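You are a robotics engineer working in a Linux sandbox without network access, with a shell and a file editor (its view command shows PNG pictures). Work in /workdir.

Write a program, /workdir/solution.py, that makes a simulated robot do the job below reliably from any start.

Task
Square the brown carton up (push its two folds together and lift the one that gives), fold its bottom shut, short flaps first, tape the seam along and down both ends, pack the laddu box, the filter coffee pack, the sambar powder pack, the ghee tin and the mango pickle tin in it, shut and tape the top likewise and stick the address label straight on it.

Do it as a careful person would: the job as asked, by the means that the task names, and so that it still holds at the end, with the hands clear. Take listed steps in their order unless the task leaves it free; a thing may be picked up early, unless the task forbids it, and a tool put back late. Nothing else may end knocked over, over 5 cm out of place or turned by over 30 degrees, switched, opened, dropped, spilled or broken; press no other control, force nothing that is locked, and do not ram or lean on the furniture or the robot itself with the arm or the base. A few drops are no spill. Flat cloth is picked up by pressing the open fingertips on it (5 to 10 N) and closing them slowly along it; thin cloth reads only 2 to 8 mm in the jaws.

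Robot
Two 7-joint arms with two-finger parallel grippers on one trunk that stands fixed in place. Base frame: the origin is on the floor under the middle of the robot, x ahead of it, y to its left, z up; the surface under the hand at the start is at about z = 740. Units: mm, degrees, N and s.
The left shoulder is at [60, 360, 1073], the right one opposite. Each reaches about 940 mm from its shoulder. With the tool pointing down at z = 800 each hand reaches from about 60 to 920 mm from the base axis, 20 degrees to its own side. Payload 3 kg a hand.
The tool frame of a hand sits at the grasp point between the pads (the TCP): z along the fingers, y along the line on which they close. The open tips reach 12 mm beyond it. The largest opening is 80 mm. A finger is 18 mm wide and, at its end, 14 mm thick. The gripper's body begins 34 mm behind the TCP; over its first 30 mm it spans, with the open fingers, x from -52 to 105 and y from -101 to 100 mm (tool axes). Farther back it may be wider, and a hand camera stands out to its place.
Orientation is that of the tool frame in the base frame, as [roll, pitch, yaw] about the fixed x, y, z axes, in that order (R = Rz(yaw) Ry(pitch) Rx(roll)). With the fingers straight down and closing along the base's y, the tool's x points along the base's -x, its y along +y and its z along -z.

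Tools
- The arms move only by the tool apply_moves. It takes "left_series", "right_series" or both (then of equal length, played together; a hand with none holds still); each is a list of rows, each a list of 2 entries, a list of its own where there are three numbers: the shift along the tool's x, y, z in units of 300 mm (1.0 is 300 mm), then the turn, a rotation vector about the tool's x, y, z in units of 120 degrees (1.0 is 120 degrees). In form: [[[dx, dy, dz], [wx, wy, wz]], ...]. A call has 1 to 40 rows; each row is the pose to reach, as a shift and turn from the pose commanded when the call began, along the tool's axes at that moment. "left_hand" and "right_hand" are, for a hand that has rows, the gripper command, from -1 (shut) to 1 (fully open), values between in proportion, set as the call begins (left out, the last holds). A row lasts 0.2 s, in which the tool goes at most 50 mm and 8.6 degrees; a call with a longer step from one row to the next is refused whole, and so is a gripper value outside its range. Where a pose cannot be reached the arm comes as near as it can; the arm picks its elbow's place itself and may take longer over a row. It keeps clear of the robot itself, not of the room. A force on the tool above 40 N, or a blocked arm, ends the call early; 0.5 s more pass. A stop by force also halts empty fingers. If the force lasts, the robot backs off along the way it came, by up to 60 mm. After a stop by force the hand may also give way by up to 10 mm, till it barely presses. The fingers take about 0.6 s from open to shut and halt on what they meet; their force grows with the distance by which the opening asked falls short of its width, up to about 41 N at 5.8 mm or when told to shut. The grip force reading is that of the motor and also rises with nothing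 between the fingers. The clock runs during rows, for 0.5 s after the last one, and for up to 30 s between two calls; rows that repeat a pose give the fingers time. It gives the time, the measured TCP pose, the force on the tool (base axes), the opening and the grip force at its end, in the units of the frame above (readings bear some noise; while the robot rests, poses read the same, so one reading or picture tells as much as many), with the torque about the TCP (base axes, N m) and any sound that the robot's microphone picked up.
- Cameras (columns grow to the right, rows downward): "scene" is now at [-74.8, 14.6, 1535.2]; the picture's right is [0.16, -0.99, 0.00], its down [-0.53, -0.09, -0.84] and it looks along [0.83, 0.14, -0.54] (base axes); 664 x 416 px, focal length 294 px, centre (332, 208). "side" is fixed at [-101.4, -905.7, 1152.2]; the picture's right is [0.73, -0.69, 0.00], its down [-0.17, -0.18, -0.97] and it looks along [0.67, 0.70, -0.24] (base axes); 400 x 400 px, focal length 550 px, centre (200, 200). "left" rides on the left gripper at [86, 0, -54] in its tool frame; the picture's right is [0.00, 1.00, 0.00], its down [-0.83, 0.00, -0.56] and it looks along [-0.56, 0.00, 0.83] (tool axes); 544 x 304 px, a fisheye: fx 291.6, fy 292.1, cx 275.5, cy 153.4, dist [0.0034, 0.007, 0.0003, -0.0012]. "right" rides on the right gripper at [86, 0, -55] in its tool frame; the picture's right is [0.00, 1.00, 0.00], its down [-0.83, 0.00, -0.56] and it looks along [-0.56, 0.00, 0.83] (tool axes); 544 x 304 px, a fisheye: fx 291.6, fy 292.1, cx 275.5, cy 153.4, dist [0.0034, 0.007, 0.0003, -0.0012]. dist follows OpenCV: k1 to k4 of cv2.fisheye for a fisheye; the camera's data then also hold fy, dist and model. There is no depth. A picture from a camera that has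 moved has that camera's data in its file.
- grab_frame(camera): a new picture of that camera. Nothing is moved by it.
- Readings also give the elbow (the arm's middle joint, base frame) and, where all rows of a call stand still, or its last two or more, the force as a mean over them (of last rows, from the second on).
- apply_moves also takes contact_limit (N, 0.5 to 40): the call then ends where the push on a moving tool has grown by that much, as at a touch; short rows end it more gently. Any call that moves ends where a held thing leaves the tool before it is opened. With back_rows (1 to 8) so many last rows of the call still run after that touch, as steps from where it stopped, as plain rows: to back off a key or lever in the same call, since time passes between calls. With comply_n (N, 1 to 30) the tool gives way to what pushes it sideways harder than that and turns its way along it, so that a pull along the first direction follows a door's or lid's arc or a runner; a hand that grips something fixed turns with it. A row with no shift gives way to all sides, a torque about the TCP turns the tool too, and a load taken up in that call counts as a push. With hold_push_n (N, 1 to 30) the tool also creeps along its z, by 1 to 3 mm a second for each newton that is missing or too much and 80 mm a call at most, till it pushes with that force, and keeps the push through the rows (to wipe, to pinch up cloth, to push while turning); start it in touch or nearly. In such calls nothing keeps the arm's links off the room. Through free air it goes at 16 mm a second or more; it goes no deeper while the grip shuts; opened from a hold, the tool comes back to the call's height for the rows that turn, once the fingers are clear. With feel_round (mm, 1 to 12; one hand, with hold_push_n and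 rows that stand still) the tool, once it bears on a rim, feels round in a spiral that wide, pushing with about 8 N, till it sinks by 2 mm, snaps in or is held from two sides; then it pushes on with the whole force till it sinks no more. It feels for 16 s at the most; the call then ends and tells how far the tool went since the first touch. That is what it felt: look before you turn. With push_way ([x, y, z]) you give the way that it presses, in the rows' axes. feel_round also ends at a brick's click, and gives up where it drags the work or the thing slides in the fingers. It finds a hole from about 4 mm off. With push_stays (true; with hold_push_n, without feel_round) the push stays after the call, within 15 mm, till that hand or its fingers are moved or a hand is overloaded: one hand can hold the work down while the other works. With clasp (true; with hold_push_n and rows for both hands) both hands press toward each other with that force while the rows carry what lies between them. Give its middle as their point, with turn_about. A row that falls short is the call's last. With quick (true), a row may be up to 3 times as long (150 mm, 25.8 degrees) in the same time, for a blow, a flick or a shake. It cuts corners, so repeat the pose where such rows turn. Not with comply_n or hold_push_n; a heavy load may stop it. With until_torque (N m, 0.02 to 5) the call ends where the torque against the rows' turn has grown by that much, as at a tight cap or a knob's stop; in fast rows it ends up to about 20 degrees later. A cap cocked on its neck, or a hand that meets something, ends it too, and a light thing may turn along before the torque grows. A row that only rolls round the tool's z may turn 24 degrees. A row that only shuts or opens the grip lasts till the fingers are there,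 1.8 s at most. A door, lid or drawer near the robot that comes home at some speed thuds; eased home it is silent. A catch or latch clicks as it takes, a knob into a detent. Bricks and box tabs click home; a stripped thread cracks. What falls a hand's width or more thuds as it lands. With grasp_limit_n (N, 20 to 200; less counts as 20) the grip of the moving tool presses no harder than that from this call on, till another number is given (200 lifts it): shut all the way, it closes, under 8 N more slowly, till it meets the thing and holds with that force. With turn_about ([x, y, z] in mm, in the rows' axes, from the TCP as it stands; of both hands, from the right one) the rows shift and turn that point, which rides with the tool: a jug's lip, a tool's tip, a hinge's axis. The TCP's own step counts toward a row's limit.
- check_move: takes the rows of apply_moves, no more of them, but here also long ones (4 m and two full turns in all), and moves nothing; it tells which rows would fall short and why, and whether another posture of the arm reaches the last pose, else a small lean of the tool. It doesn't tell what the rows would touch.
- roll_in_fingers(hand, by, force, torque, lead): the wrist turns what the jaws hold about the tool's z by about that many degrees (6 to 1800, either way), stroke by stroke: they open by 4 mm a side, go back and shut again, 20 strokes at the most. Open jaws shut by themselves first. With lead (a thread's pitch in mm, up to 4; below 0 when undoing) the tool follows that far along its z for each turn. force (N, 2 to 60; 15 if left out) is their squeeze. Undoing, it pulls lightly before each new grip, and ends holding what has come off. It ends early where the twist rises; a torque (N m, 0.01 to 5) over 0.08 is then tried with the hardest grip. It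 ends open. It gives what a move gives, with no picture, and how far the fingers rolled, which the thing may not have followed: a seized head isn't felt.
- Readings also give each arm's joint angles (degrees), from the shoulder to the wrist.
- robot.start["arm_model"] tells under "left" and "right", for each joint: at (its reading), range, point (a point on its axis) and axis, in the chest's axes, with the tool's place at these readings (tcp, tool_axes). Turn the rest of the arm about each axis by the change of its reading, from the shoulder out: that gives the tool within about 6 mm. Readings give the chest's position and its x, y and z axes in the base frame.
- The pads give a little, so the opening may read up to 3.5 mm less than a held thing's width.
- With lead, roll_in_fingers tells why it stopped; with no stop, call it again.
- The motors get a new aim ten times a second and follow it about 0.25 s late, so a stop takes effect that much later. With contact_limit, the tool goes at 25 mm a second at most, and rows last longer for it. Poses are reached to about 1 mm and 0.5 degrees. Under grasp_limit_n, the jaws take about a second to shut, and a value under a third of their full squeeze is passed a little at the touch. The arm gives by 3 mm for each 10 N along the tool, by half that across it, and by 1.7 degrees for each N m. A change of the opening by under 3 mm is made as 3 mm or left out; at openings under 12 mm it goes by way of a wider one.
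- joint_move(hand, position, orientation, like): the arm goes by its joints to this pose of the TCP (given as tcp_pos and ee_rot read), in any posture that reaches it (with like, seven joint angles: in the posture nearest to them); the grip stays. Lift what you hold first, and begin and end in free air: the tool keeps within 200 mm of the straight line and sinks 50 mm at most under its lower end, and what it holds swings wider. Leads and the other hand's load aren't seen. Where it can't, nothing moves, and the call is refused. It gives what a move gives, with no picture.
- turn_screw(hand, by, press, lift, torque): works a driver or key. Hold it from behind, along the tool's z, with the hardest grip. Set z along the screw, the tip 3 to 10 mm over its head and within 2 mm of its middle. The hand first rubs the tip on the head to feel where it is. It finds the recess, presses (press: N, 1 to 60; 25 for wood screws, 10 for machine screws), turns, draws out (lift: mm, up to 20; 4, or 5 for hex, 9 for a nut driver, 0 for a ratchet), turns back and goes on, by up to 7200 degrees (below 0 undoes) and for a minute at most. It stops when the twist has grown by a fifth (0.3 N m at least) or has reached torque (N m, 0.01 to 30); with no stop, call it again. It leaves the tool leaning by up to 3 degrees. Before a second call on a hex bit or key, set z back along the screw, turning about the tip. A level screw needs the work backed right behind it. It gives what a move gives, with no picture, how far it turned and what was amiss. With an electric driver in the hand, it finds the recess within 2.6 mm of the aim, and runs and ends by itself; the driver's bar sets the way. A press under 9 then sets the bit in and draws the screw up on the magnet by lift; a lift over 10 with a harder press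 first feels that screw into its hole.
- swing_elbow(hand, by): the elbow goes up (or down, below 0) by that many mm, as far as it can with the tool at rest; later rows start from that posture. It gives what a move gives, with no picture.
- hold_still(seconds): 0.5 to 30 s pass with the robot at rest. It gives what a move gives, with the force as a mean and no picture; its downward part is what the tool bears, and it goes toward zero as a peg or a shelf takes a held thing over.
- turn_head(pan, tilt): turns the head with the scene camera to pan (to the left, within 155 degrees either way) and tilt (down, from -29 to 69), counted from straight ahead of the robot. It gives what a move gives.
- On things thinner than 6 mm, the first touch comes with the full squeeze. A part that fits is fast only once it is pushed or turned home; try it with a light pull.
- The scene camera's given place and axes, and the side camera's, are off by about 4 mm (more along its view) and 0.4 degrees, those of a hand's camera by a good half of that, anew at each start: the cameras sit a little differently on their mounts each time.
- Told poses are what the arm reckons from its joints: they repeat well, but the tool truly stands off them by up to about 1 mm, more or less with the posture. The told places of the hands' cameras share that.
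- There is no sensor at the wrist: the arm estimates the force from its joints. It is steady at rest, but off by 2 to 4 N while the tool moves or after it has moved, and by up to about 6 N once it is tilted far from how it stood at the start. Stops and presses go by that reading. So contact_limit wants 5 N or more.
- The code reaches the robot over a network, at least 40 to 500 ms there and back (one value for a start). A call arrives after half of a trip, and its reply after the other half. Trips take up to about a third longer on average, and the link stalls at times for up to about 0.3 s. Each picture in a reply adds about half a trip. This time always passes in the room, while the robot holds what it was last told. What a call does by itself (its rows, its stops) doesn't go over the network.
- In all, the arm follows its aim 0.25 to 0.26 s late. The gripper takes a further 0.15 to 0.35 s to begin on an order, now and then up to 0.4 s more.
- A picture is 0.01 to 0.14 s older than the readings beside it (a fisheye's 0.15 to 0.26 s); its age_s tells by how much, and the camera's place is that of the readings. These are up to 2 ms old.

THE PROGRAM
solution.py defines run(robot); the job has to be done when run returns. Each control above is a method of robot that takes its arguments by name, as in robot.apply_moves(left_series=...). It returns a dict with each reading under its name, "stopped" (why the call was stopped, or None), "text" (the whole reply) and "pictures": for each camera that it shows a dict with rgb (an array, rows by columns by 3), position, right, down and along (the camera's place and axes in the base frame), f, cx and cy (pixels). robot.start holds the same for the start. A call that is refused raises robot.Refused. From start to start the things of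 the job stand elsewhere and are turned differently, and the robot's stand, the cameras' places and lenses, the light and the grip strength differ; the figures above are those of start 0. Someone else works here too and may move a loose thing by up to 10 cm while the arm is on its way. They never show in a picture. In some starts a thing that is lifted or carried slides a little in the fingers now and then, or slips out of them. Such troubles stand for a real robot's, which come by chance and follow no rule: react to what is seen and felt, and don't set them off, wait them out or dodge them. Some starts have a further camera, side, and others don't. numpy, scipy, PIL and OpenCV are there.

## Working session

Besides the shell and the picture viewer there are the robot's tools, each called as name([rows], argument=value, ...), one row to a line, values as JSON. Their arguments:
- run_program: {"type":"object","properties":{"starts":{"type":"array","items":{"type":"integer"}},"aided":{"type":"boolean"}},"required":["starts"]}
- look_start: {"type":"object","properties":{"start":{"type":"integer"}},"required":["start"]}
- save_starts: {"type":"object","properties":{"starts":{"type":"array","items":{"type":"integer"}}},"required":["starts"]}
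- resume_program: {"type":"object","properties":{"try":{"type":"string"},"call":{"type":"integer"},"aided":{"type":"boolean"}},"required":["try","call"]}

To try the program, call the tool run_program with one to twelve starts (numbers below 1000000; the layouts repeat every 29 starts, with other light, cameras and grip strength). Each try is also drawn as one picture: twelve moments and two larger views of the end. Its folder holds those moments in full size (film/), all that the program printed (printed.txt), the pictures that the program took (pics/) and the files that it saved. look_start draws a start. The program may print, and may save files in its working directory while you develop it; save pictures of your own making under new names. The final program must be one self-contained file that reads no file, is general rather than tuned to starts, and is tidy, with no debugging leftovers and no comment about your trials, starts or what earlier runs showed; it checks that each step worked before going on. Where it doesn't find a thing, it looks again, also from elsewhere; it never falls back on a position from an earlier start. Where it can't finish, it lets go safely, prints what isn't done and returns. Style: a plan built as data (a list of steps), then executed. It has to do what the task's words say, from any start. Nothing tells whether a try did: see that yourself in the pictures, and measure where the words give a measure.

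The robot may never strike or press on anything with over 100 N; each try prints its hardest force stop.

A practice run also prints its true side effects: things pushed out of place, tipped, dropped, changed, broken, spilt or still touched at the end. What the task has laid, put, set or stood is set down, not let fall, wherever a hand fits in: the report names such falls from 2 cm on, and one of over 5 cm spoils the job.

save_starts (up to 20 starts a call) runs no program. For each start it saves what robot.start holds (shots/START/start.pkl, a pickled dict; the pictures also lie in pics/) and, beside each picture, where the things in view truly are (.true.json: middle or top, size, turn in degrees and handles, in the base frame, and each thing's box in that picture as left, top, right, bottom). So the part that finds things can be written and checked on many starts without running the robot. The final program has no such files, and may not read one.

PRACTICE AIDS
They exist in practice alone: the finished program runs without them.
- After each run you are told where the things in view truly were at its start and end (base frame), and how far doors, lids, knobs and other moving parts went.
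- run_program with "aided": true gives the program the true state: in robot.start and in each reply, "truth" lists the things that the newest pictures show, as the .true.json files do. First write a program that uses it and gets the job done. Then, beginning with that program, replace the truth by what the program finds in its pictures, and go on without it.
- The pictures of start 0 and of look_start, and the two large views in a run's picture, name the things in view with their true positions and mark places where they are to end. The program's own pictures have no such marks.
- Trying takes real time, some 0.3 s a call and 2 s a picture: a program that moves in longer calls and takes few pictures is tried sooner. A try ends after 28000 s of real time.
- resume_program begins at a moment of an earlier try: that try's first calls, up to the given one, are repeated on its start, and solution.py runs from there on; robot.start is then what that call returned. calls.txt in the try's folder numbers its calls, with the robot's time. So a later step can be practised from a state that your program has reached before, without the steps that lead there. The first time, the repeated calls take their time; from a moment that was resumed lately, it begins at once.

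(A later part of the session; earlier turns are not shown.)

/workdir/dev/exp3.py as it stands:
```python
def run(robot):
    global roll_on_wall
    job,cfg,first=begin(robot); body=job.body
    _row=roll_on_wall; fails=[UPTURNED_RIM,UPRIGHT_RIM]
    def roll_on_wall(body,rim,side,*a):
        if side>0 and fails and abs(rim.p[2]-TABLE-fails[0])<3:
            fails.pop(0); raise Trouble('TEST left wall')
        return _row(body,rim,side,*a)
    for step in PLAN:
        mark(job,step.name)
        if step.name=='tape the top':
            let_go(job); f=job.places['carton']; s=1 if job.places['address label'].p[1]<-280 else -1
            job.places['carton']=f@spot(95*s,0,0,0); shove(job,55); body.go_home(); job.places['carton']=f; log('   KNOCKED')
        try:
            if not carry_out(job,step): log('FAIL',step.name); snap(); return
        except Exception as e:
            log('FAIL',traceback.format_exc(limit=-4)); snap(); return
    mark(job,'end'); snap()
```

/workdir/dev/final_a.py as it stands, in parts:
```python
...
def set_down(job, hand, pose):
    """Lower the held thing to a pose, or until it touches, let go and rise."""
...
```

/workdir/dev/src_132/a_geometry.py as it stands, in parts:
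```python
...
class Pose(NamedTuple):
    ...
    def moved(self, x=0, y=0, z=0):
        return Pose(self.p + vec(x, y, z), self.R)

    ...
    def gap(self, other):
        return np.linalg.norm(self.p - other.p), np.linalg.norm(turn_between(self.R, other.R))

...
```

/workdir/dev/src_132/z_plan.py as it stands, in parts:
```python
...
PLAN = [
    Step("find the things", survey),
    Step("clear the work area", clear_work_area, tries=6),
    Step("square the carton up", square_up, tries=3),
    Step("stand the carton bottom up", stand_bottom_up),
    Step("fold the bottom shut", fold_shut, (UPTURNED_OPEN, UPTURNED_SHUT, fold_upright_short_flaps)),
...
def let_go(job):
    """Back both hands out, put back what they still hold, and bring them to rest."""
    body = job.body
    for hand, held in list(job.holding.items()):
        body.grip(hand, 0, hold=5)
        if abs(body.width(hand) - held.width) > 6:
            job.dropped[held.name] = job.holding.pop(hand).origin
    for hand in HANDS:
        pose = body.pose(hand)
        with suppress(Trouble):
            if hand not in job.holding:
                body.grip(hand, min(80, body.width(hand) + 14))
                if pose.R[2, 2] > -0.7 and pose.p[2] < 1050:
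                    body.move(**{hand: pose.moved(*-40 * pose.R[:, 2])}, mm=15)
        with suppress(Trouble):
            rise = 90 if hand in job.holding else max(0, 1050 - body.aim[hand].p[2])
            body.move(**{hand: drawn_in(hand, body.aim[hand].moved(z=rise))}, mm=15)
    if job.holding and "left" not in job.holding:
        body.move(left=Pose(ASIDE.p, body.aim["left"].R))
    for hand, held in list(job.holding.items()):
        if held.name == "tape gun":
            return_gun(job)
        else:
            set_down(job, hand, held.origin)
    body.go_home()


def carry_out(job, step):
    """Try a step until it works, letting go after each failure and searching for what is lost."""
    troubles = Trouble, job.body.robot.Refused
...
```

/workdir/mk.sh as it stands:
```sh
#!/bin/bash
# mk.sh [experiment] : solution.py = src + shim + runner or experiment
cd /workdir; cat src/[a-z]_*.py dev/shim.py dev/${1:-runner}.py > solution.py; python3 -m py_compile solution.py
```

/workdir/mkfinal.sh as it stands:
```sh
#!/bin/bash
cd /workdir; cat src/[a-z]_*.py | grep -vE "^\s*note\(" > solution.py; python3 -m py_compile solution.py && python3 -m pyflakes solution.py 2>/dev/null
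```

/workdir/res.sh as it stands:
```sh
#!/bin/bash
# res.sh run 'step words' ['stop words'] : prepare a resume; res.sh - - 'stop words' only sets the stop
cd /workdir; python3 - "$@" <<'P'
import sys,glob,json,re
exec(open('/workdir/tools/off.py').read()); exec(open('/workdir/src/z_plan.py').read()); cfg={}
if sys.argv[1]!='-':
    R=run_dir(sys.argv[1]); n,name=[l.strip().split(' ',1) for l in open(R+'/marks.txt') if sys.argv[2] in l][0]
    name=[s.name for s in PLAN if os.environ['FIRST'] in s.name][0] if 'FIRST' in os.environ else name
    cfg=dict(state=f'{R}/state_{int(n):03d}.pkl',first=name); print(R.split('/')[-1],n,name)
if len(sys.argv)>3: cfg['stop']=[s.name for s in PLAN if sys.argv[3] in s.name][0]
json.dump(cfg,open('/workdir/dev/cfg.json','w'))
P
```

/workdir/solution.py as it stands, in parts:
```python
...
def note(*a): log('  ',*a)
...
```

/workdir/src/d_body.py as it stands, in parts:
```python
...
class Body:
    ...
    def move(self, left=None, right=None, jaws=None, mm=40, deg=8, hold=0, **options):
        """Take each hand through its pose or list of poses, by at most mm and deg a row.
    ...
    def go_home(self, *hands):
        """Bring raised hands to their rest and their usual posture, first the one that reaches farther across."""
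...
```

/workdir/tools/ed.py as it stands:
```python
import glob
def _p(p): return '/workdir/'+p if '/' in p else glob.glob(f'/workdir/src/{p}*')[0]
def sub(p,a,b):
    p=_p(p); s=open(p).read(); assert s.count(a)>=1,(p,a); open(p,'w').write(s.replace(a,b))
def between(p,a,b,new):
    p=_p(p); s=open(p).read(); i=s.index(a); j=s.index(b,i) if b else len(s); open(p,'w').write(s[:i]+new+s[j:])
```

run_program(starts=[203,207,216], aided=true)

```text
start 203: the program crashed; ended at 853 s after 352 calls; force stops 0; side effects: none; picture: runs/137_start203/film.png
truly, at the start (base frame, mm): brown carton middle [691.0, -83.0, 742.0], turned -103.0 degrees; laddu box middle [623.0, 234.0, 757.0], turned 3.0 degrees; brown carton inside top [648.0, -74.0, 818.0], turned -103.0 degrees; filter coffee pack middle [640.0, 134.0, 758.0], turned -11.0 degrees; sambar powder pack middle [863.0, 215.0, 755.0], turned 23.0 degrees; ghee tin middle [741.0, 135.0, 760.0], turned -68.0 degrees; mango pickle tin middle [884.0, 97.0, 760.0], turned -103.0 degrees; address label middle [912.0, -229.0, 815.0], turned -107.0 degrees; brown carton back bottom flap middle [572.0, -210.0, 751.0], turned to 0.0 degrees (shut 90.0, open 0.0); brown carton back wall middle [659.0, -230.0, 751.0], turned to 178.0 degrees (shut 90.0, open 0.0); brown carton front bottom flap middle [605.0, -64.0, 742.0], turned to 0.0 degrees (shut 90.0, open 0.0); brown carton left bottom flap middle [616.0, -31.0, 748.0], turned to 0.0 degrees (shut 90.0, open 0.0); brown carton left wall middle [699.0, -49.0, 748.0], turned to 2.0 degrees (shut 90.0, open 0.0); brown carton back top flap middle [745.0, -249.0, 751.0], turned to 0.0 degrees (shut 90.0, open 0.0); brown carton front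 top flap middle [778.0, -103.0, 742.0], turned to 0.0 degrees (shut 90.0, open 0.0); brown carton left top flap middle [782.0, -68.0, 748.0], turned to 0.0 degrees (shut 90.0, open 0.0)
truly, at the end (base frame, mm): brown carton middle [757.0, -140.0, 792.0], turned -93.0 degrees; laddu box middle [688.0, -182.0, 765.0], turned -1.0 degrees; brown carton inside top [680.0, -136.0, 748.0], turned -93.0 degrees; filter coffee pack middle [691.0, -97.0, 765.0], turned -1.0 degrees; sambar powder pack middle [692.0, -100.0, 798.0], turned -2.0 degrees; ghee tin middle [659.0, -179.0, 802.0], turned -56.0 degrees; mango pickle tin middle [716.0, -181.0, 802.0], turned -92.0 degrees; address label middle [912.0, -229.0, 815.0], turned -107.0 degrees; brown carton back top flap middle [631.0, -137.0, 869.0], turned to 47.4 degrees (shut 90.0, open 0.0); brown carton front top flap middle [729.0, -138.0, 870.0], turned to 46.1 degrees (shut 90.0, open 0.0); brown carton left top flap middle [685.0, -64.0, 841.0], turned to 87.9 degrees (shut 90.0, open 0.0); brown carton right top flap middle [675.0, -211.0, 840.0], turned to 88.0 degrees (shut 90.0, open 0.0); brown carton left wall middle [686.0, -26.0, 792.0], turned to 88.5 degrees (shut 90.0, open 0.0); brown carton right wall middle [674.0, -249.0, 792.0], turned to 88.5 degrees (shut 90.0, open 0.0); brown carton back wall middle [603.0, -135.0, 792.0], turned to 91.5 degrees (shut 90.0, open 0.0); brown carton left bottom flap middle [685.0, -64.0, 745.0], turned to 89.7 degrees (shut 90.0, open 0.0)
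truly, parts that move: brown carton back bottom flap turns from 90 (shut) to 0 (open) degrees: 0 at the start, -0.2 to 90.3 on the way, 90.1 at the end; brown carton back wall turns from 90 (shut) to 0 (open) degrees: 178 at the start, 45 to 178 on the way, 91.5 at the end; brown carton front bottom flap turns from 90 (shut) to 0 (open) degrees: 0 at the start, 0 to 90.3 on the way, 90 at the end; brown carton left bottom flap turns from 90 (shut) to 0 (open) degrees: 0 at the start, 0 to 136.1 on the way, 89.7 at the end; brown carton left wall turns from 90 (shut) to 0 (open) degrees: 2 at the start, 2 to 135 on the way, 88.5 at the end; brown carton back top flap turns from 90 (shut) to 0 (open) degrees: 0 at the start, -101.2 to 90 on the way, 47.4 at the end; brown carton front top flap turns from 90 (shut) to 0 (open) degrees: 0 at the start, -101.7 to 89.2 on the way, 46.1 at the end; brown carton left top flap turns from 90 (shut) to 0 (open) degrees: 0 at the start, -103.3 to 102.4 on the way, 87.9 at the end
Trouble in 'tape the bottom': TEST left wall
Traceback (most recent call last):
  File "solution.py", line 1867, in run
    let_go(job); f=job.places['carton']; s=1 if job.places['address label'].p[1]<-280 else -1
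    ~~~~~~^^^^^
  File "solution.py", line 1716, in let_go
    body.go_home()
    ~~~~~~~~~~~~^^
  File "solution.py", line 513, in go_home
    self.reply = self.robot.joint_move(hand=hand, position=HOME[hand].p.tolist(),
                 ~~~~~~~~~~~~~~~~~~~~~^^^^^^^^^^^^^^^^^^^^^^^^^^^^^^^^^^^^^^^^^^^
  File "solution.py", line 1775, in call
    try: r=getattr(s._r,name)(**kw)
           ~~~~~~~~~~~~~~~~~~^^^^^^
Refused: it found no way there; nothing moved

start 207: the program ran to its end; ended at 1304 s after 558 calls; force stops 0; side effects: none; picture: runs/137_start207/film.png
truly, at the start (base frame, mm): brown carton middle [671.0, -129.0, 742.0], turned -88.0 degrees; laddu box middle [702.0, 211.0, 757.0], turned -15.0 degrees; brown carton inside top [627.0, -130.0, 818.0], turned -88.0 degrees; filter coffee pack middle [702.0, 62.0, 758.0], turned 18.0 degrees; sambar powder pack middle [828.0, 226.0, 755.0], turned -6.0 degrees; ghee tin middle [804.0, 50.0, 760.0], turned -96.0 degrees; mango pickle tin middle [881.0, 113.0, 760.0], turned -80.0 degrees; address label middle [963.0, -311.0, 815.0], turned -118.0 degrees; brown carton back bottom flap middle [587.0, -281.0, 751.0], turned to 0.0 degrees (shut 90.0, open 0.0); brown carton front bottom flap middle [582.0, -132.0, 742.0], turned to 0.0 degrees (shut 90.0, open 0.0); brown carton left bottom flap middle [585.0, -96.0, 748.0], turned to 0.0 degrees (shut 90.0, open 0.0); brown carton back wall middle [676.0, -278.0, 751.0], turned to 178.0 degrees (shut 90.0, open 0.0); brown carton right bottom flap middle [593.0, -316.0, 744.0], turned to -0.0 degrees (shut 90.0, open 0.0); brown carton left wall middle [670.0, -94.0, 748.0], turned to 2.0 degrees (shut 90.0, open 0.0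); brown carton right wall middle [677.0, -314.0, 744.0], turned to 2.0 degrees (shut 90.0, open 0.0); brown carton back top flap middle [765.0, -275.0, 751.0], turned to 0.0 degrees (shut 90.0, open 0.0)
truly, at the end (base frame, mm): brown carton middle [762.0, 71.0, 792.0], turned -94.0 degrees; address label middle [648.0, 74.0, 845.0], turned -3.0 degrees; brown carton back top flap middle [646.0, 76.0, 843.0], turned to 90.2 degrees (shut 90.0, open 0.0); brown carton left top flap middle [690.0, 149.0, 839.0], turned to 89.9 degrees (shut 90.0, open 0.0); brown carton front top flap middle [724.0, 74.0, 843.0], turned to 90.2 degrees (shut 90.0, open 0.0); brown carton right top flap middle [680.0, 2.0, 839.0], turned to 89.9 degrees (shut 90.0, open 0.0); brown carton back wall middle [608.0, 79.0, 792.0], turned to 91.0 degrees (shut 90.0, open 0.0); brown carton left wall middle [692.0, 187.0, 792.0], turned to 89.0 degrees (shut 90.0, open 0.0); brown carton right wall middle [678.0, -37.0, 792.0], turned to 89.0 degrees (shut 90.0, open 0.0)
truly, parts that move: brown carton back bottom flap turns from 90 (shut) to 0 (open) degrees: 0 at the start, 0 to 90.3 on the way, 90 at the end; brown carton front bottom flap turns from 90 (shut) to 0 (open) degrees: 0 at the start, 0 to 90.3 on the way, 90 at the end; brown carton left bottom flap turns from 90 (shut) to 0 (open) degrees: 0 at the start, 0 to 139.8 on the way, 89.7 at the end; brown carton back wall turns from 90 (shut) to 0 (open) degrees: 178 at the start, 45 to 178 on the way, 91 at the end; brown carton right bottom flap turns from 90 (shut) to 0 (open) degrees: -0 at the start, -0.1 to 136.2 on the way, 89.7 at the end; brown carton left wall turns from 90 (shut) to 0 (open) degrees: 2 at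 the start, 2 to 135 on the way, 89 at the end; brown carton right wall turns from 90 (shut) to 0 (open) degrees: 2 at the start, 2 to 135 on the way, 89 at the end; brown carton back top flap turns from 90 (shut) to 0 (open) degrees: 0 at the start, -101.5 to 90.3 on the way, 90.2 at the end
Trouble in 'tape the bottom': TEST left wall
Trouble in 'tape the top': TEST left wall

start 216: the program crashed; ended at 1017 s after 430 calls; force stops 0; side effects: none; picture: runs/137_start216/film.png
truly, at the start (base frame, mm): brown carton middle [650.0, -264.0, 742.0], turned -65.0 degrees; laddu box middle [649.0, 27.0, 757.0], turned 18.0 degrees; brown carton inside top [610.0, -283.0, 818.0], turned -65.0 degrees; filter coffee pack middle [606.0, -88.0, 758.0], turned -13.0 degrees; sambar powder pack middle [790.0, 79.0, 755.0], turned -3.0 degrees; ghee tin middle [768.0, -72.0, 760.0], turned -116.0 degrees; mango pickle tin middle [887.0, -29.0, 760.0], turned -111.0 degrees; address label middle [914.0, -450.0, 815.0], turned -103.0 degrees; brown carton back bottom flap middle [634.0, -438.0, 751.0], turned to 0.0 degrees (shut 90.0, open 0.0); brown carton front bottom flap middle [570.0, -302.0, 742.0], turned to 0.0 degrees (shut 90.0, open 0.0); brown carton left bottom flap middle [558.0, -269.0, 748.0], turned to 0.0 degrees (shut 90.0, open 0.0); brown carton right bottom flap middle [653.0, -468.0, 744.0], turned to -0.0 degrees (shut 90.0, open 0.0); brown carton back wall middle [714.0, -399.0, 751.0], turned to 178.0 degrees (shut 90.0, open 0.0); brown carton left wall middle [635.0, -232.0, 748.0], turned to 2.0 degrees (shut 90.0, open 0.0); brown carton back top flap middle [795.0, -361.0, 751.0], turned to 0.0 degrees (shut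 90.0, open 0.0); brown carton front top flap middle [730.0, -226.0, 742.0], turned to 0.0 degrees (shut 90.0, open 0.0)
truly, at the end (base frame, mm): brown carton middle [754.0, -141.0, 792.0], turned -95.0 degrees; laddu box middle [684.0, -185.0, 765.0], turned -2.0 degrees; brown carton inside top [677.0, -135.0, 748.0], turned -95.0 degrees; filter coffee pack middle [691.0, -99.0, 765.0], turned -3.0 degrees; sambar powder pack middle [690.0, -99.0, 798.0], turned -4.0 degrees; ghee tin middle [654.0, -177.0, 802.0], turned -92.0 degrees; mango pickle tin middle [713.0, -182.0, 802.0], turned -86.0 degrees; address label middle [914.0, -450.0, 815.0], turned -103.0 degrees; brown carton back top flap middle [629.0, -135.0, 869.0], turned to 47.6 degrees (shut 90.0, open 0.0); brown carton front top flap middle [727.0, -139.0, 870.0], turned to 45.8 degrees (shut 90.0, open 0.0); brown carton left top flap middle [684.0, -63.0, 841.0], turned to 87.9 degrees (shut 90.0, open 0.0); brown carton right top flap middle [670.0, -210.0, 840.0], turned to 88.0 degrees (shut 90.0, open 0.0); brown carton left wall middle [686.0, -25.0, 792.0], turned to 88.5 degrees (shut 90.0, open 0.0); brown carton right wall middle [668.0, -248.0, 792.0], turned to 88.5 degrees (shut 90.0, open 0.0); brown carton back wall middle [601.0, -133.0, 792.0], turned to 91.5 degrees (shut 90.0, open 0.0); brown carton left bottom flap middle [684.0, -63.0, 745.0], turned to 89.7 degrees (shut 90.0, open 0.0)
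truly, parts that move: brown carton back bottom flap turns from 90 (shut) to 0 (open) degrees: 0 at the start, 0 to 90.3 on the way, 90.1 at the end; brown carton front bottom flap turns from 90 (shut) to 0 (open) degrees: 0 at the start, 0 to 90.3 on the way, 90 at the end; brown carton left bottom flap turns from 90 (shut) to 0 (open) degrees: 0 at the start, 0 to 138.1 on the way, 89.7 at the end; brown carton right bottom flap turns from 90 (shut) to 0 (open) degrees: -0 at the start, -0.1 to 137.6 on the way, 89.7 at the end; brown carton back wall turns from 90 (shut) to 0 (open) degrees: 178 at the start, 45 to 178 on the way, 91.5 at the end; brown carton left wall turns from 90 (shut) to 0 (open) degrees: 2 at the start, 2 to 135 on the way, 88.5 at the end; brown carton back top flap turns from 90 (shut) to 0 (open) degrees: 0 at the start, -100.7 to 90 on the way, 47.6 at the end; brown carton front top flap turns from 90 (shut) to 0 (open) degrees: 0 at the start, -101.7 to 88.8 on the way, 45.8 at the end
Trouble in 'tape the bottom': TEST left wall
Traceback (most recent call last):
  File "solution.py", line 1867, in run
    let_go(job); f=job.places['carton']; s=1 if job.places['address label'].p[1]<-280 else -1
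    ~~~~~~^^^^^
  File "solution.py", line 1716, in let_go
    body.go_home()
    ~~~~~~~~~~~~^^
  File "solution.py", line 513, in go_home
    self.reply = self.robot.joint_move(hand=hand, position=HOME[hand].p.tolist(),
                 ~~~~~~~~~~~~~~~~~~~~~^^^^^^^^^^^^^^^^^^^^^^^^^^^^^^^^^^^^^^^^^^^
  File "solution.py", line 1775, in call
    try: r=getattr(s._r,name)(**kw)
           ~~~~~~~~~~~~~~~~~~^^^^^^
Refused: it found no way there; nothing moved
```

```bash
cd /workdir; for s in 203 216; do tail -9 runs/137_start$s/log.txt | cut -c1-170; done; echo; awk '/=== tape the top/{f=1} /=== stick/{f=0} f' runs/137_start207/log.txt | cut -c1-160 | grep -v "^#[0-9]* (lF" | head -75
```

```text
#345 (lF[6,2,20]) R[600,-340,1150] | C[758,-140,792]-3  
#346 (lF[6,2,19]) R[640,-196,1045] | C[758,-140,792]-3  
   see UPRIGHT_SHUT [684,-139] -2.7  m0.99 s0.73 err[ 2.7 -2.4] 0.3 
=== tape the top @347 t=844 real=1061
#348 L[688,-85,860] e[5,1,11]/1 F[6,2,20] w78.9 q[12,52,26,82,12,37,-77] | C[758,-140,792]-3  
#349 L[683,-86,1050] | C[757,-140,792]-3 btf=47 ftf=46 ltf=88 rtf=88 
#350 R[640,-196,1045] w24.4 | C[757,-140,792]-3 btf=47 ftf=46 ltf=88 rtf=88 
#351 R[640,-196,1050] | C[757,-140,792]-3 btf=47 ftf=46 ltf=88 rtf=88 
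REFUSED joint_move it found no way there; nothing moved
#423 (lF[8,1,17]) R[600,-340,1150] | C[756,-142,792]-5 ftf=88 
#424 (lF[8,0,18]) R[634,-196,1045] | C[756,-142,792]-5 ftf=88 
   see UPRIGHT_SHUT [678,-139] -4.7  m0.99 s0.72 err[-0.7 -3.9] 0.3 
=== tape the top @425 t=1008 real=1201
#426 L[682,-85,860] e[6,2,11]/1 F[7,1,18] w79.2 q[11,52,27,84,12,37,-78] | C[756,-142,792]-5 ftf=88 
#427 L[677,-87,1050] | C[754,-141,792]-5 btf=48 ftf=46 ltf=88 rtf=88 
#428 R[634,-197,1045] w23.5 | C[754,-141,792]-5 btf=48 ftf=46 ltf=88 rtf=88 
#429 R[634,-197,1050] | C[754,-141,792]-5 btf=48 ftf=46 ltf=88 rtf=88 
REFUSED joint_move it found no way there; nothing moved

=== tape the top @391 t=862 real=1093
#392 L[681,-84,860] e[6,2,11]/0 F[4,0,16] w78.8 q[12,51,26,84,13,36,-77] | C[752,-136,792]-2  
#393 L[676,-86,1051] | C[751,-136,792]-2 btf=47 ftf=46 ltf=87 rtf=88 
#394 R[633,-196,1044] w24.1 | C[751,-136,792]-2 btf=47 ftf=46 ltf=87 rtf=88 
#395 R[633,-196,1049] | C[751,-136,792]-2 btf=47 ftf=46 ltf=87 rtf=88 
#396 Jl [15,4,9,101,-1,74,24] 
#397 Jr [-6,-4,8,111,0,72,2] 
#398 L[600,250,1150] w59.9 R[763,-290,805] w60.1 | C[751,-136,792]-2 btf=47 ftf=46 rtf=88 
#399 R[766,-210,806] | C[743,-78,792]4 btf=47 ftf=46 rtf=88 lad[676,-130,765]5 fil[671,-44,765]4 sam[673,-45,798]5 ghe[648,-127,802]-71 man[704,-124,802]-63 
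#400 R[765,-256,1005] | C[743,-78,792]4 btf=47 ftf=46 ltf=87 rtf=88 
#401 Jr [-2,-4,4,111,0,73,2] 
#402 Jl [14,4,9,102,-1,74,24] 
   KNOCKED
#403 L[636,-4,1033] R[636,-262,1032] | C[743,-78,792]4 btf=47 ftf=46 ltf=87 rtf=88 
   see UPRIGHT_SHUT [665,-87] 4.4  m0.79 s1.00 err[-1.6 -3.2] 0.4 MOVED 47
#406 L[626,42,1032] R[627,-216,1033] | C[743,-78,792]4 btf=47 ftf=46 ltf=87 rtf=88 
   see UPRIGHT_SHUT [665,-86] 4.7  m0.79 s1.00 err[-1.1 -3. ] 0.7 
#409 L[653,56,808] w40.0 R[677,-229,807] w40.1 | C[743,-78,792]4 ltf=87 rtf=88 
#410 L[658,42,807] e[3,10,0]/0 F[-4,15,-1] R[677,-214,808] e[2,-9,1]/1 F[3,-16,-1] | C[744,-80,792]4 ltf=87 rtf=88 
#411 L[658,41,819] e[2,9,0]/1 F[-4,17,-2] R[677,-214,819] e[2,-9,0]/1 F[3,-16,0] | C[744,-80,792]4 btf=47 ftf=46 ltf=87 rtf=88 
#412 L[676,-6,820] e[4,10,1]/0 F[0,18,0] R[666,-262,819] e[2,-8,0]/0 F[3,-16,1] | C[749,-137,792]-3 btf=47 ftf=46 ltf=87 rtf=88 lad[676,-180,765]-2 fil[682,-93,
#413 L[673,8,808] R[663,-278,807] | C[749,-137,792]-3 ltf=87 rtf=88 
#414 L[675,44,1026] R[662,-313,1026] | C[749,-137,792]-3 btf=47 ftf=46 ltf=87 rtf=88 
#415 Jl [18,5,6,101,0,74,23] 
#416 Jr [-6,-4,8,111,0,72,2] 
#417 L[630,-6,1033] R[630,-264,1033] | C[749,-137,792]-3 btf=47 ftf=46 ltf=87 rtf=88 
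   see UPRIGHT_SHUT [671,-135] -2.8  m0.79 s1.00 err[-0.6 -2.3] 0.2 
#420 L[673,-82,937] w79.9 R[600,-340,1150] w79.9 | C[749,-137,792]-3 btf=47 ftf=46 ltf=87 rtf=88 
#421 L[676,-83,860] e[2,2,11]/0 F[-4,4,19] | C[749,-137,792]-3  
   see UPRIGHT_SHUT [670,-134] -2.8  m0.98 s0.71 err[-1.9 -1.5] 0.2 
   see TAPE_GUN [807,-630] 16.2  m0.87 s0.99  
#438 L[672,-82,882] | C[749,-137,792]-3  
#439 L[600,480,1150] | C[749,-137,792]-3  
#440 R[678,14,1001] F[4,1,1] w22.0 | C[749,-137,792]-3  red[676,-20,992]-94t90  heard: rrrrrrip
#441 R[680,70,999] w22.0 | C[749,-137,792]-3  red[678,36,990]-93t90  heard: rrip
#442 R[685,156,914] F[2,0,-6] w22.0 | C[749,-137,792]-3  red[683,122,923]-93t90 
#443 L[673,-70,877] w0.0 g17 R[685,156,914] F[3,2,-8] w22.0 g22 | C[749,-137,792]-3  
#444 L[674,-70,858] e[0,1,9]/0 F[-8,2,13] R[685,156,915] F[3,2,-8] w22.0 | C[749,-137,792]-3  
#445 L[560,400,1230] | C[749,-137,792]-3  
#446 R[680,77,973] F[2,1,-6] w22.0 | C[749,-137,792]-3  red[680,57,944]-98t90  heard: snap
!! Trouble in 'tape the top': TEST left wall
#447 R[681,77,973] F[4,1,-6] w22.0 g22 | C[749,-137,792]-3  
#448 L[560,400,1230] w14.0 | C[749,-137,792]-3  
#449 L[560,400,1230] | C[749,-137,792]-3  
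#450 R[682,78,1063] F[4,1,-6] w22.0 | C[749,-137,792]-3  red[680,57,1034]-98t90 
#451 L[600,480,1151] | C[749,-137,792]-3  
#452 R[679,60,1197] F[2,-1,-5] w22.0 | C[749,-137,792]-3  red[678,40,1168]-98t90 
#454 R[720,-532,826] F[1,1,-5] w22.0 | C[749,-137,792]-3  red[746,-510,820]9t12 
#455 R[808,-630,789] F[2,1,-4] w22.0 | C[749,-137,792]-3  red[832,-605,789]16t1 
#456 R[807,-630,769] w22.0 | C[749,-137,792]-3  red[832,-605,769]16t1 
#457 R[807,-630,769] e[0,0,3]/0 w50.0 | C[749,-137,792]-3  red[832,-605,769]16 
#458 R[796,-632,1025] | C[749,-137,792]-3  
#459 Jr [-4,-4,6,111,0,73,2] 
#460 Jl [15,5,8,101,-1,74,24] 
#461 L[631,-5,1034] R[632,-263,1034] | C[749,-137,792]-3  
   see UPRIGHT_SHUT [673,-136] -2.7  m0.93 s1.00 err[ 0.8 -3.3] 0.3 
#464 L[675,-84,937] w79.9 R[600,-340,1150] w79.9 | C[749,-137,792]-3  
#465 L[675,-85,860] e[0,1,11]/0 F[-9,5,18] | C[749,-137,792]-3  
   see UPRIGHT_SHUT [670,-133] -3.1  m0.96 s0.70 err[-3.4 -0.3] -0.1 
   see TAPE_GUN [804,-633] 16.2  m0.88 s0.98  
#482 L[672,-80,882] | C[750,-138,792]-3  
#483 L[600,480,1151] | C[750,-138,792]-3  
#484 R[678,14,1001] w22.1 | C[750,-138,792]-3  red[676,-20,992]-94t90  heard: rrrrrrip
#485 R[681,71,999] w22.1 | C[750,-138,792]-3  red[679,36,990]-93t90  heard: rrip
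#486 R[686,158,914] F[2,2,-5] w22.0 | C[750,-138,792]-3  red[684,123,922]-93t90 
#487 L[673,-70,878] w0.0 g17 R[685,157,914] F[2,2,-6] w22.0 g22 | C[750,-138,792]-3  
#488 L[673,-69,858] e[0,0,8]/0 F[-7,2,15] R[685,157,914] F[3,2,-6] w22.0 | C[750,-138,792]-3  
#492 L[560,399,1230] (rF[3,3,-7]) | C[751,-139,792]-3  
#493 R[681,79,973] F[3,0,-5] w22.1 | C[751,-139,792]-3  red[680,59,944]-97t90  heard: snap
#494 R[680,61,1064] F[2,0,-6] w22.1 | C[751,-139,792]-3  red[678,41,1034]-97t90 
#496 R[720,-532,808] F[3,1,-3] w22.0 | C[751,-139,792]-3  red[751,-516,804]-2t6 
#497 R[803,-633,789] F[2,0,-6] w22.0 | C[751,-139,792]-3  red[828,-608,790]16 
#498 R[804,-633,769] w22.0 | C[751,-139,792]-3  red[828,-608,769]16 stopped in row 6 (right hand): the force on the tool changed by as much as was asked; the 
#499 R[804,-632,769] w50.0 | C[751,-139,792]-3  
#500 R[792,-636,1024] | C[751,-139,792]-3  
```

```bash
cd /workdir; cat > /tmp/e.py <<'E'
exec(open('/workdir/tools/ed.py').read())
sub('z_plan','''            set_down(job, hand, held.origin)
    body.go_home()
''','''            set_down(job, hand, held.origin)
    if body.aim["left"].gap(body.aim["right"])[0] < 250:
        with suppress(Trouble):
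            body.move(left=body.aim["left"].moved(y=80), right=body.aim["right"].moved(y=-80))
    body.go_home()
''')
s=open('/workdir/dev/exp3.py').read()
s=s.replace("for step in PLAN:","for step in PLAN[[s.name for s in PLAN].index(first) if first else 0:]:")
open('/workdir/dev/exp3.py','w').write(s)
E
python3 /tmp/e.py; ./res.sh 137:216 'tape the top'; ./mk.sh exp3
```

```text
137_start216 425 tape the top
```

resume_program(try="137_start216", call=425, aided=true)

```text
start 216: the program ran to its end; ended at 1319 s after 121 calls; force stops 0; side effects: none; picture: runs/138_start216/film.png
truly, at the start (base frame, mm): brown carton middle [650.0, -264.0, 742.0], turned -65.0 degrees; laddu box middle [649.0, 27.0, 757.0], turned 18.0 degrees; brown carton inside top [610.0, -283.0, 818.0], turned -65.0 degrees; filter coffee pack middle [606.0, -88.0, 758.0], turned -13.0 degrees; sambar powder pack middle [790.0, 79.0, 755.0], turned -3.0 degrees; ghee tin middle [768.0, -72.0, 760.0], turned -116.0 degrees; mango pickle tin middle [887.0, -29.0, 760.0], turned -111.0 degrees; address label middle [914.0, -450.0, 815.0], turned -103.0 degrees; brown carton back bottom flap middle [634.0, -438.0, 751.0], turned to 0.0 degrees (shut 90.0, open 0.0); brown carton front bottom flap middle [570.0, -302.0, 742.0], turned to 0.0 degrees (shut 90.0, open 0.0); brown carton left bottom flap middle [558.0, -269.0, 748.0], turned to 0.0 degrees (shut 90.0, open 0.0); brown carton right bottom flap middle [653.0, -468.0, 744.0], turned to -0.0 degrees (shut 90.0, open 0.0); brown carton back wall middle [714.0, -399.0, 751.0], turned to 178.0 degrees (shut 90.0, open 0.0); brown carton left wall middle [635.0, -232.0, 748.0], turned to 2.0 degrees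 (shut 90.0, open 0.0); brown carton back top flap middle [795.0, -361.0, 751.0], turned to 0.0 degrees (shut 90.0, open 0.0); brown carton front top flap middle [730.0, -226.0, 742.0], turned to 0.0 degrees (shut 90.0, open 0.0)
truly, at the end (base frame, mm): brown carton middle [753.0, -140.0, 792.0], turned -93.0 degrees; address label middle [641.0, -143.0, 845.0], turned -3.0 degrees; brown carton right top flap middle [671.0, -211.0, 839.0], turned to 89.7 degrees (shut 90.0, open 0.0); brown carton back top flap middle [638.0, -137.0, 843.0], turned to 90.0 degrees (shut 90.0, open 0.0); brown carton left top flap middle [682.0, -64.0, 839.0], turned to 89.7 degrees (shut 90.0, open 0.0); brown carton right wall middle [670.0, -249.0, 792.0], turned to 88.4 degrees (shut 90.0, open 0.0); brown carton front top flap middle [715.0, -138.0, 843.0], turned to 90.0 degrees (shut 90.0, open 0.0); brown carton left wall middle [683.0, -26.0, 792.0], turned to 88.4 degrees (shut 90.0, open 0.0); brown carton back wall middle [600.0, -135.0, 792.0], turned to 91.6 degrees (shut 90.0, open 0.0)
truly, parts that move: brown carton back bottom flap turns from 90 (shut) to 0 (open) degrees: 0 at the start, 0 to 90.3 on the way, 90 at the end; brown carton front bottom flap turns from 90 (shut) to 0 (open) degrees: 0 at the start, 0 to 90.3 on the way, 90 at the end; brown carton left bottom flap turns from 90 (shut) to 0 (open) degrees: 0 at the start, 0 to 138.1 on the way, 89.7 at the end; brown carton right bottom flap turns from 90 (shut) to 0 (open) degrees: -0 at the start, -0.1 to 137.6 on the way, 89.7 at the end; brown carton back wall turns from 90 (shut) to 0 (open) degrees: 178 at the start, 45 to 178 on the way, 91.6 at the end; brown carton left wall turns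 from 90 (shut) to 0 (open) degrees: 2 at the start, 2 to 135 on the way, 88.4 at the end; brown carton back top flap turns from 90 (shut) to 0 (open) degrees: 0 at the start, -100.7 to 90 on the way, 90 at the end; brown carton front top flap turns from 90 (shut) to 0 (open) degrees: 0 at the start, -101.7 to 90 on the way, 90 at the end
```

```bash
cd /workdir; cut -c1-150 runs/138_start216/log.txt | head -32; tail -4 runs/138_start216/log.txt | cut -c1-150
```

```text
=== tape the top @425 t=1008 real=1080
#426 L[682,-85,860] e[6,2,11]/1 F[7,1,18] w79.2 q[11,52,27,84,12,37,-78] | C[756,-142,792]-5 ftf=88 
#427 L[677,-87,1050] | C[754,-141,792]-5 btf=48 ftf=46 ltf=88 rtf=88 
#428 R[634,-197,1045] w23.5 | C[754,-141,792]-5 btf=48 ftf=46 ltf=88 rtf=88 
#429 R[634,-197,1050] | C[754,-141,792]-5 btf=48 ftf=46 ltf=88 rtf=88 
#430 L[676,-6,1050] R[634,-277,1050] | C[754,-141,792]-5 btf=48 ftf=46 ltf=88 rtf=88 
#431 Jl [14,4,10,101,-1,74,24] 
#432 Jr [-7,-4,9,111,0,72,2] 
#433 L[600,250,1150] w59.8 R[760,-300,805] w59.5 | C[754,-141,792]-5 btf=48 ftf=46 rtf=88 
#434 R[767,-221,805] | C[749,-88,792]1 btf=48 ftf=46 rtf=88 lad[684,-139,765]3 fil[682,-53,765]3 sam[681,-54,798]2 ghe[653,-134,802]-86 man[712,-133,8
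#435 R[763,-265,1005] | C[749,-88,792]1 btf=48 ftf=46 ltf=88 rtf=88 
#436 Jr [-2,-4,4,111,0,72,2] 
#437 Jl [14,4,10,101,-1,74,24] 
   KNOCKED
#438 L[640,-9,1033] R[640,-268,1033] | C[749,-88,792]1 btf=48 ftf=46 ltf=88 rtf=88 
   see UPRIGHT_SHUT [670,-93] 1.4  m0.79 s1.00 err[-1.6 -3.5] 0.4 MOVED 47
#441 L[632,36,1033] R[632,-223,1033] | C[749,-88,792]1 btf=48 ftf=46 ltf=88 rtf=88 
   see UPRIGHT_SHUT [671,-93] 1.4  m0.79 s1.00 err[-1.5 -3.9] 0.4 
#444 L[667,49,808] w40.1 R[673,-236,808] w39.4 | C[749,-88,792]1 ltf=88 rtf=88 
#445 L[671,34,808] e[3,9,1]/1 F[-1,14,-1] R[675,-221,808] e[1,-9,1]/0 F[2,-15,0] | C[750,-90,792]0 ltf=88 rtf=88 
#446 L[670,35,819] e[3,9,0]/0 F[0,14,-1] R[675,-221,820] e[1,-9,1]/1 F[0,-16,-2] | C[750,-90,792]0 btf=48 ftf=46 ltf=88 rtf=88 
#447 L[676,-7,820] e[4,9,1]/0 F[0,16,-1] R[665,-262,821] e[1,-8,2]/1 F[1,-14,1] | C[752,-137,792]-3 btf=48 ftf=46 ltf=88 rtf=88 lad[684,-182,765]-1 fi
#448 L[673,9,807] R[663,-279,807] | C[752,-137,792]-3 ltf=88 rtf=88 
#449 L[674,43,1026] R[662,-314,1026] | C[752,-137,792]-3 btf=48 ftf=46 ltf=88 rtf=88 
#450 Jl [15,4,8,101,-1,74,24] 
#451 Jr [-6,-4,8,112,0,72,2] 
#452 L[629,-7,1033] R[630,-264,1033] | C[752,-137,792]-3 btf=48 ftf=46 ltf=88 rtf=88 
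   see UPRIGHT_SHUT [674,-137] -3.2  m0.78 s1.00 err[-1.  -3.7] -0.2 
#455 L[676,-84,937] w79.9 R[599,-340,1150] w79.6 | C[752,-137,792]-3 btf=48 ftf=46 ltf=88 rtf=88 
#456 L[679,-85,859] e[2,2,10]/0 F[-1,4,16] | C[752,-137,792]-3  
#457 (lF[-1,4,16]) R[636,-198,1045] | C[752,-137,792]-3  
   see UPRIGHT_SHUT [675,-136] -2.8  m0.99 s0.71 err[-0.3 -3.4] 0.2 
   see UPRIGHT_SHUT [675,-141] -3.2  m0.71 s1.00 err[-0.8 -4.8] -0.2 
   label [-34.7  -7.5   0. ] -89.61001010885559 0.95556283
#544 L[600,130,1150] w79.9 R[600,-340,1150] w79.9 | C[753,-140,792]-3 lw=88 
=== end @544 t=1318 real=1510
```

```bash
cd /workdir; ./res.sh -; ./mkfinal.sh; python3 tools/lint.py; cp solution.py dev/final_b.py; cp -r src dev/src_139; md5sum solution.py; wc -l solution.py; grep -c "note(" solution.py
```

```text
unused def run
undefined []
b962784cd53ab89ced5f472aba658167  solution.py
1748 solution.py
0
```

run_program(starts=[2030,2031,2032,2033,2034,2035,2036,2037,2038,2039,2040,2041])

```text
start 2030: the program ran to its end; ended at 896 s after 394 calls; force stops 0; side effects: none; picture: runs/139_start2030/film.png
truly, at the start (base frame, mm): brown carton middle [691.0, -83.0, 742.0], turned -103.0 degrees; laddu box middle [623.0, 234.0, 757.0], turned 3.0 degrees; brown carton inside top [648.0, -74.0, 818.0], turned -103.0 degrees; filter coffee pack middle [640.0, 134.0, 758.0], turned -11.0 degrees; sambar powder pack middle [863.0, 215.0, 755.0], turned 23.0 degrees; ghee tin middle [741.0, 135.0, 760.0], turned -68.0 degrees; mango pickle tin middle [884.0, 97.0, 760.0], turned -103.0 degrees; address label middle [912.0, -229.0, 815.0], turned -107.0 degrees; brown carton back bottom flap middle [572.0, -210.0, 751.0], turned to 0.0 degrees (shut 90.0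, open 0.0); brown carton right bottom flap middle [568.0, -245.0, 744.0], turned to -0.0 degrees (shut 90.0, open 0.0); brown carton front bottom flap middle [605.0, -64.0, 742.0], turned to 0.0 degrees (shut 90.0, open 0.0); brown carton back wall middle [659.0, -230.0, 751.0], turned to 178.0 degrees (shut 90.0, open 0.0); brown carton left bottom flap middle [616.0, -31.0, 748.0], turned to 0.0 degrees (shut 90.0, open 0.0); brown carton left wall middle [699.0, -49.0, 748.0], turned to 2.0 degrees (shut 90.0, open 0.0); brown carton back top flap middle [745.0, -249.0, 751.0], turned to 0.0 degrees (shut 90.0, open 0.0); brown carton front top flap middle [778.0, -103.0, 742.0], turned to 0.0 degrees (shut 90.0, open 0.0)
truly, at the end (base frame, mm): brown carton middle [762.0, 51.0, 792.0], turned -92.0 degrees; laddu box middle [692.0, 11.0, 765.0], turned -1.0 degrees; brown carton inside top [685.0, 53.0, 748.0], turned -92.0 degrees; filter coffee pack middle [694.0, 98.0, 765.0], turned -2.0 degrees; sambar powder pack middle [693.0, 94.0, 798.0], turned -1.0 degrees; ghee tin middle [661.0, 14.0, 802.0], turned -56.0 degrees; mango pickle tin middle [718.0, 14.0, 802.0], turned -92.0 degrees; address label middle [655.0, 51.0, 845.0], turned -2.0 degrees; brown carton back top flap middle [647.0, 54.0, 843.0], turned to 90.0 degrees (shut 90.0, open 0.0); brown carton left top flap middle [688.0, 127.0, 839.0], turned to 89.7 degrees (shut 90.0, open 0.0); brown carton front top flap middle [724.0, 52.0, 843.0], turned to 90.0 degrees (shut 90.0, open 0.0); brown carton right top flap middle [683.0, -20.0, 839.0], turned to 89.7 degrees (shut 90.0, open 0.0); brown carton back wall middle [609.0, 55.0, 792.0], turned to 90.1 degrees (shut 90.0, open 0.0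); brown carton left wall middle [689.0, 165.0, 792.0], turned to 89.9 degrees (shut 90.0, open 0.0); brown carton right wall middle [682.0, -59.0, 792.0], turned to 89.9 degrees (shut 90.0, open 0.0); brown carton left bottom flap middle [688.0, 127.0, 745.0], turned to 89.7 degrees (shut 90.0, open 0.0)
truly, parts that move: brown carton back bottom flap turns from 90 (shut) to 0 (open) degrees: 0 at the start, -0.2 to 90.3 on the way, 90 at the end; brown carton right bottom flap turns from 90 (shut) to 0 (open) degrees: -0 at the start, -0 to 139 on the way, 89.7 at the end; brown carton front bottom flap turns from 90 (shut) to 0 (open) degrees: 0 at the start, 0 to 90.3 on the way, 90 at the end; brown carton back wall turns from 90 (shut) to 0 (open) degrees: 178 at the start, 45 to 178 on the way, 90.1 at the end; brown carton left bottom flap turns from 90 (shut) to 0 (open) degrees: 0 at the start, 0 to 135.7 on the way, 89.7 at the end; brown carton left wall turns from 90 (shut) to 0 (open) degrees: 2 at the start, 2 to 135 on the way, 89.9 at the end; brown carton back top flap turns from 90 (shut) to 0 (open) degrees: 0 at the start, -100.7 to 90 on the way, 90 at the end; brown carton front top flap turns from 90 (shut) to 0 (open) degrees: 0 at the start, -101.3 to 90 on the way, 90 at the end
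The carton is packed, taped and labelled.

start 2031: the program ran to its end; ended at 1274 s after 555 calls; force stops 1, the hardest at 40 N; side effects: none; picture: runs/139_start2031/film.png
truly, at the start (base frame, mm): brown carton middle [692.0, -106.0, 742.0], turned -77.0 degrees; laddu box middle [633.0, 288.0, 757.0], turned 5.0 degrees; brown carton inside top [649.0, -116.0, 818.0], turned -77.0 degrees; filter coffee pack middle [658.0, 123.0, 758.0], turned -9.0 degrees; sambar powder pack middle [823.0, 266.0, 755.0], turned -9.0 degrees; ghee tin middle [758.0, 144.0, 760.0], turned -66.0 degrees; mango pickle tin middle [868.0, 174.0, 760.0], turned -81.0 degrees; address label middle [894.0, -286.0, 815.0], turned -86.0 degrees; brown carton back bottom flap middle [638.0, -272.0, 751.0], turned to 0.0 degrees (shut 90.0, open 0.0); brown carton back wall middle [725.0, -252.0, 751.0], turned to 178.0 degrees (shut 90.0, open 0.0); brown carton front bottom flap middle [606.0, -125.0, 742.0], turned to 0.0 degrees (shut 90.0, open 0.0); brown carton left bottom flap middle [602.0, -90.0, 748.0], turned to 0.0 degrees (shut 90.0, open 0.0); brown carton back top flap middle [812.0, -233.0, 751.0], turned to 0.0 degrees (shut 90.0, open 0.0); brown carton left wall middle [685.0, -72.0, 748.0], turned to 2.0 degrees (shut 90.0, open 0.0); brown carton front top flap middle [779.0, -87.0, 742.0], turned to 0.0 degrees (shut 90.0, open 0.0); brown carton left top flap middle [767.0, -53.0, 748.0], turned to 0.0 degrees (shut 90.0, open 0.0)
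truly, at the end (base frame, mm): brown carton middle [754.0, -114.0, 792.0], turned -90.0 degrees; laddu box middle [686.0, -160.0, 765.0], turned 1.0 degrees; brown carton inside top [678.0, -114.0, 748.0], turned -90.0 degrees; filter coffee pack middle [686.0, -73.0, 765.0], turned 0.0 degrees; sambar powder pack middle [685.0, -74.0, 798.0], turned 0.0 degrees; ghee tin middle [654.0, -156.0, 802.0], turned -53.0 degrees; mango pickle tin middle [713.0, -154.0, 802.0], turned -73.0 degrees; address label middle [644.0, -118.0, 845.0], turned 1.0 degrees; brown carton right top flap middle [677.0, -188.0, 839.0], turned to 89.9 degrees (shut 90.0, open 0.0); brown carton left top flap middle [678.0, -40.0, 839.0], turned to 89.9 degrees (shut 90.0, open 0.0); brown carton right wall middle [677.0, -226.0, 792.0], turned to 89.9 degrees (shut 90.0, open 0.0); brown carton back top flap middle [639.0, -114.0, 843.0], turned to 90.2 degrees (shut 90.0, open 0.0); brown carton left wall middle [678.0, -2.0, 792.0], turned to 89.9 degrees (shut 90.0, open 0.0); brown carton front top flap middle [716.0, -114.0, 843.0], turned to 90.2 degrees (shut 90.0, open 0.0); brown carton back wall middle [601.0, -114.0, 792.0], turned to 90.1 degrees (shut 90.0, open 0.0); brown carton left bottom flap middle [678.0, -40.0, 745.0], turned to 89.7 degrees (shut 90.0, open 0.0)
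truly, parts that move: brown carton back bottom flap turns from 90 (shut) to 0 (open) degrees: 0 at the start, 0 to 90.4 on the way, 90 at the end; brown carton back wall turns from 90 (shut) to 0 (open) degrees: 178 at the start, 45 to 178 on the way, 90.1 at the end; brown carton front bottom flap turns from 90 (shut) to 0 (open) degrees: 0 at the start, 0 to 90.3 on the way, 90 at the end; brown carton left bottom flap turns from 90 (shut) to 0 (open) degrees: 0 at the start, 0 to 134.8 on the way, 89.7 at the end; brown carton back top flap turns from 90 (shut) to 0 (open) degrees: 0 at the start, -101.5 to 90.3 on the way, 90.2 at the end; brown carton left wall turns from 90 (shut) to 0 (open) degrees: 2 at the start, 2 to 135 on the way, 89.9 at the end; brown carton front top flap turns from 90 (shut) to 0 (open) degrees: 0 at the start, -102.4 to 90.3 on the way, 90.2 at the end; brown carton left top flap turns from 90 (shut) to 0 (open) degrees: 0 at the start, -104.3 to 101.8 on the way, 89.9 at the end
Trouble in 'tape the bottom': the arm stopped: stopped in row 24 (right hand): the held thing left the tool; the commanded pose is now the measured one
Trouble in 'tape the bottom': the tape does not take on the end wall
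Trouble in 'pack the mango pickle tin': the arm stopped: stopped in row 4 (left hand): the held thing left the tool; the commanded pose is now the measured one
Trouble in 'stick the label on': the arm stopped: stopped in row 2 (right hand): the force on the tool passed its limit at 40 N (the readings are from after the stop); the commanded pose is now the measured one
The carton is packed, taped and labelled.

start 2032: the program ran to its end; ended at 1060 s after 441 calls; force stops 0; side effects: none; picture: runs/139_start2032/film.png
truly, at the start (base frame, mm): brown carton middle [678.0, -86.0, 742.0], turned -83.0 degrees; laddu box middle [645.0, 296.0, 757.0], turned 11.0 degrees; brown carton inside top [634.0, -91.0, 818.0], turned -83.0 degrees; filter coffee pack middle [660.0, 121.0, 758.0], turned -2.0 degrees; sambar powder pack middle [839.0, 240.0, 755.0], turned -23.0 degrees; ghee tin middle [753.0, 148.0, 760.0], turned -94.0 degrees; mango pickle tin middle [843.0, 135.0, 760.0], turned -89.0 degrees; address label middle [901.0, -281.0, 815.0], turned -118.0 degrees; brown carton front bottom flap middle [590.0, -96.0, 742.0], turned to 0.0 degrees (shut 90.0, open 0.0); brown carton back bottom flap middle [608.0, -245.0, 751.0], turned to 0.0 degrees (shut 90.0, open 0.0); brown carton left bottom flap middle [590.0, -61.0, 748.0], turned to 0.0 degrees (shut 90.0, open 0.0); brown carton back wall middle [696.0, -234.0, 751.0], turned to 178.0 degrees (shut 90.0, open 0.0); brown carton left wall middle [674.0, -51.0, 748.0], turned to 2.0 degrees (shut 90.0, open 0.0); brown carton front top flap middle [766.0, -75.0, 742.0], turned to 0.0 degrees (shut 90.0, open 0.0); brown carton left top flap middle [758.0, -41.0, 748.0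], turned to 0.0 degrees (shut 90.0, open 0.0); brown carton back top flap middle [784.0, -224.0, 751.0], turned to 0.0 degrees (shut 90.0, open 0.0)
truly, at the end (base frame, mm): brown carton middle [770.0, 55.0, 792.0], turned -94.0 degrees; laddu box middle [702.0, 16.0, 765.0], turned -4.0 degrees; filter coffee pack middle [706.0, 102.0, 765.0], turned -5.0 degrees; sambar powder pack middle [706.0, 102.0, 798.0], turned -4.0 degrees; ghee tin middle [670.0, 21.0, 802.0], turned -88.0 degrees; mango pickle tin middle [729.0, 20.0, 802.0], turned -82.0 degrees; address label middle [662.0, 70.0, 845.0], turned -4.0 degrees; brown carton back top flap middle [655.0, 63.0, 843.0], turned to 90.0 degrees (shut 90.0, open 0.0); brown carton left top flap middle [699.0, 134.0, 839.0], turned to 89.7 degrees (shut 90.0, open 0.0); brown carton front top flap middle [732.0, 58.0, 843.0], turned to 90.0 degrees (shut 90.0, open 0.0); brown carton right top flap middle [688.0, -13.0, 839.0], turned to 89.7 degrees (shut 90.0, open 0.0); brown carton back wall middle [617.0, 66.0, 792.0], turned to 90.5 degrees (shut 90.0, open 0.0); brown carton left wall middle [702.0, 172.0, 792.0], turned to 89.5 degrees (shut 90.0, open 0.0); brown carton right wall middle [685.0, -51.0, 792.0], turned to 89.5 degrees (shut 90.0, open 0.0); brown carton left bottom flap middle [699.0, 134.0, 745.0], turned to 89.7 degrees (shut 90.0, open 0.0); brown carton back bottom flap middle [655.0, 63.0, 742.0], turned to 90.0 degrees (shut 90.0, open 0.0)
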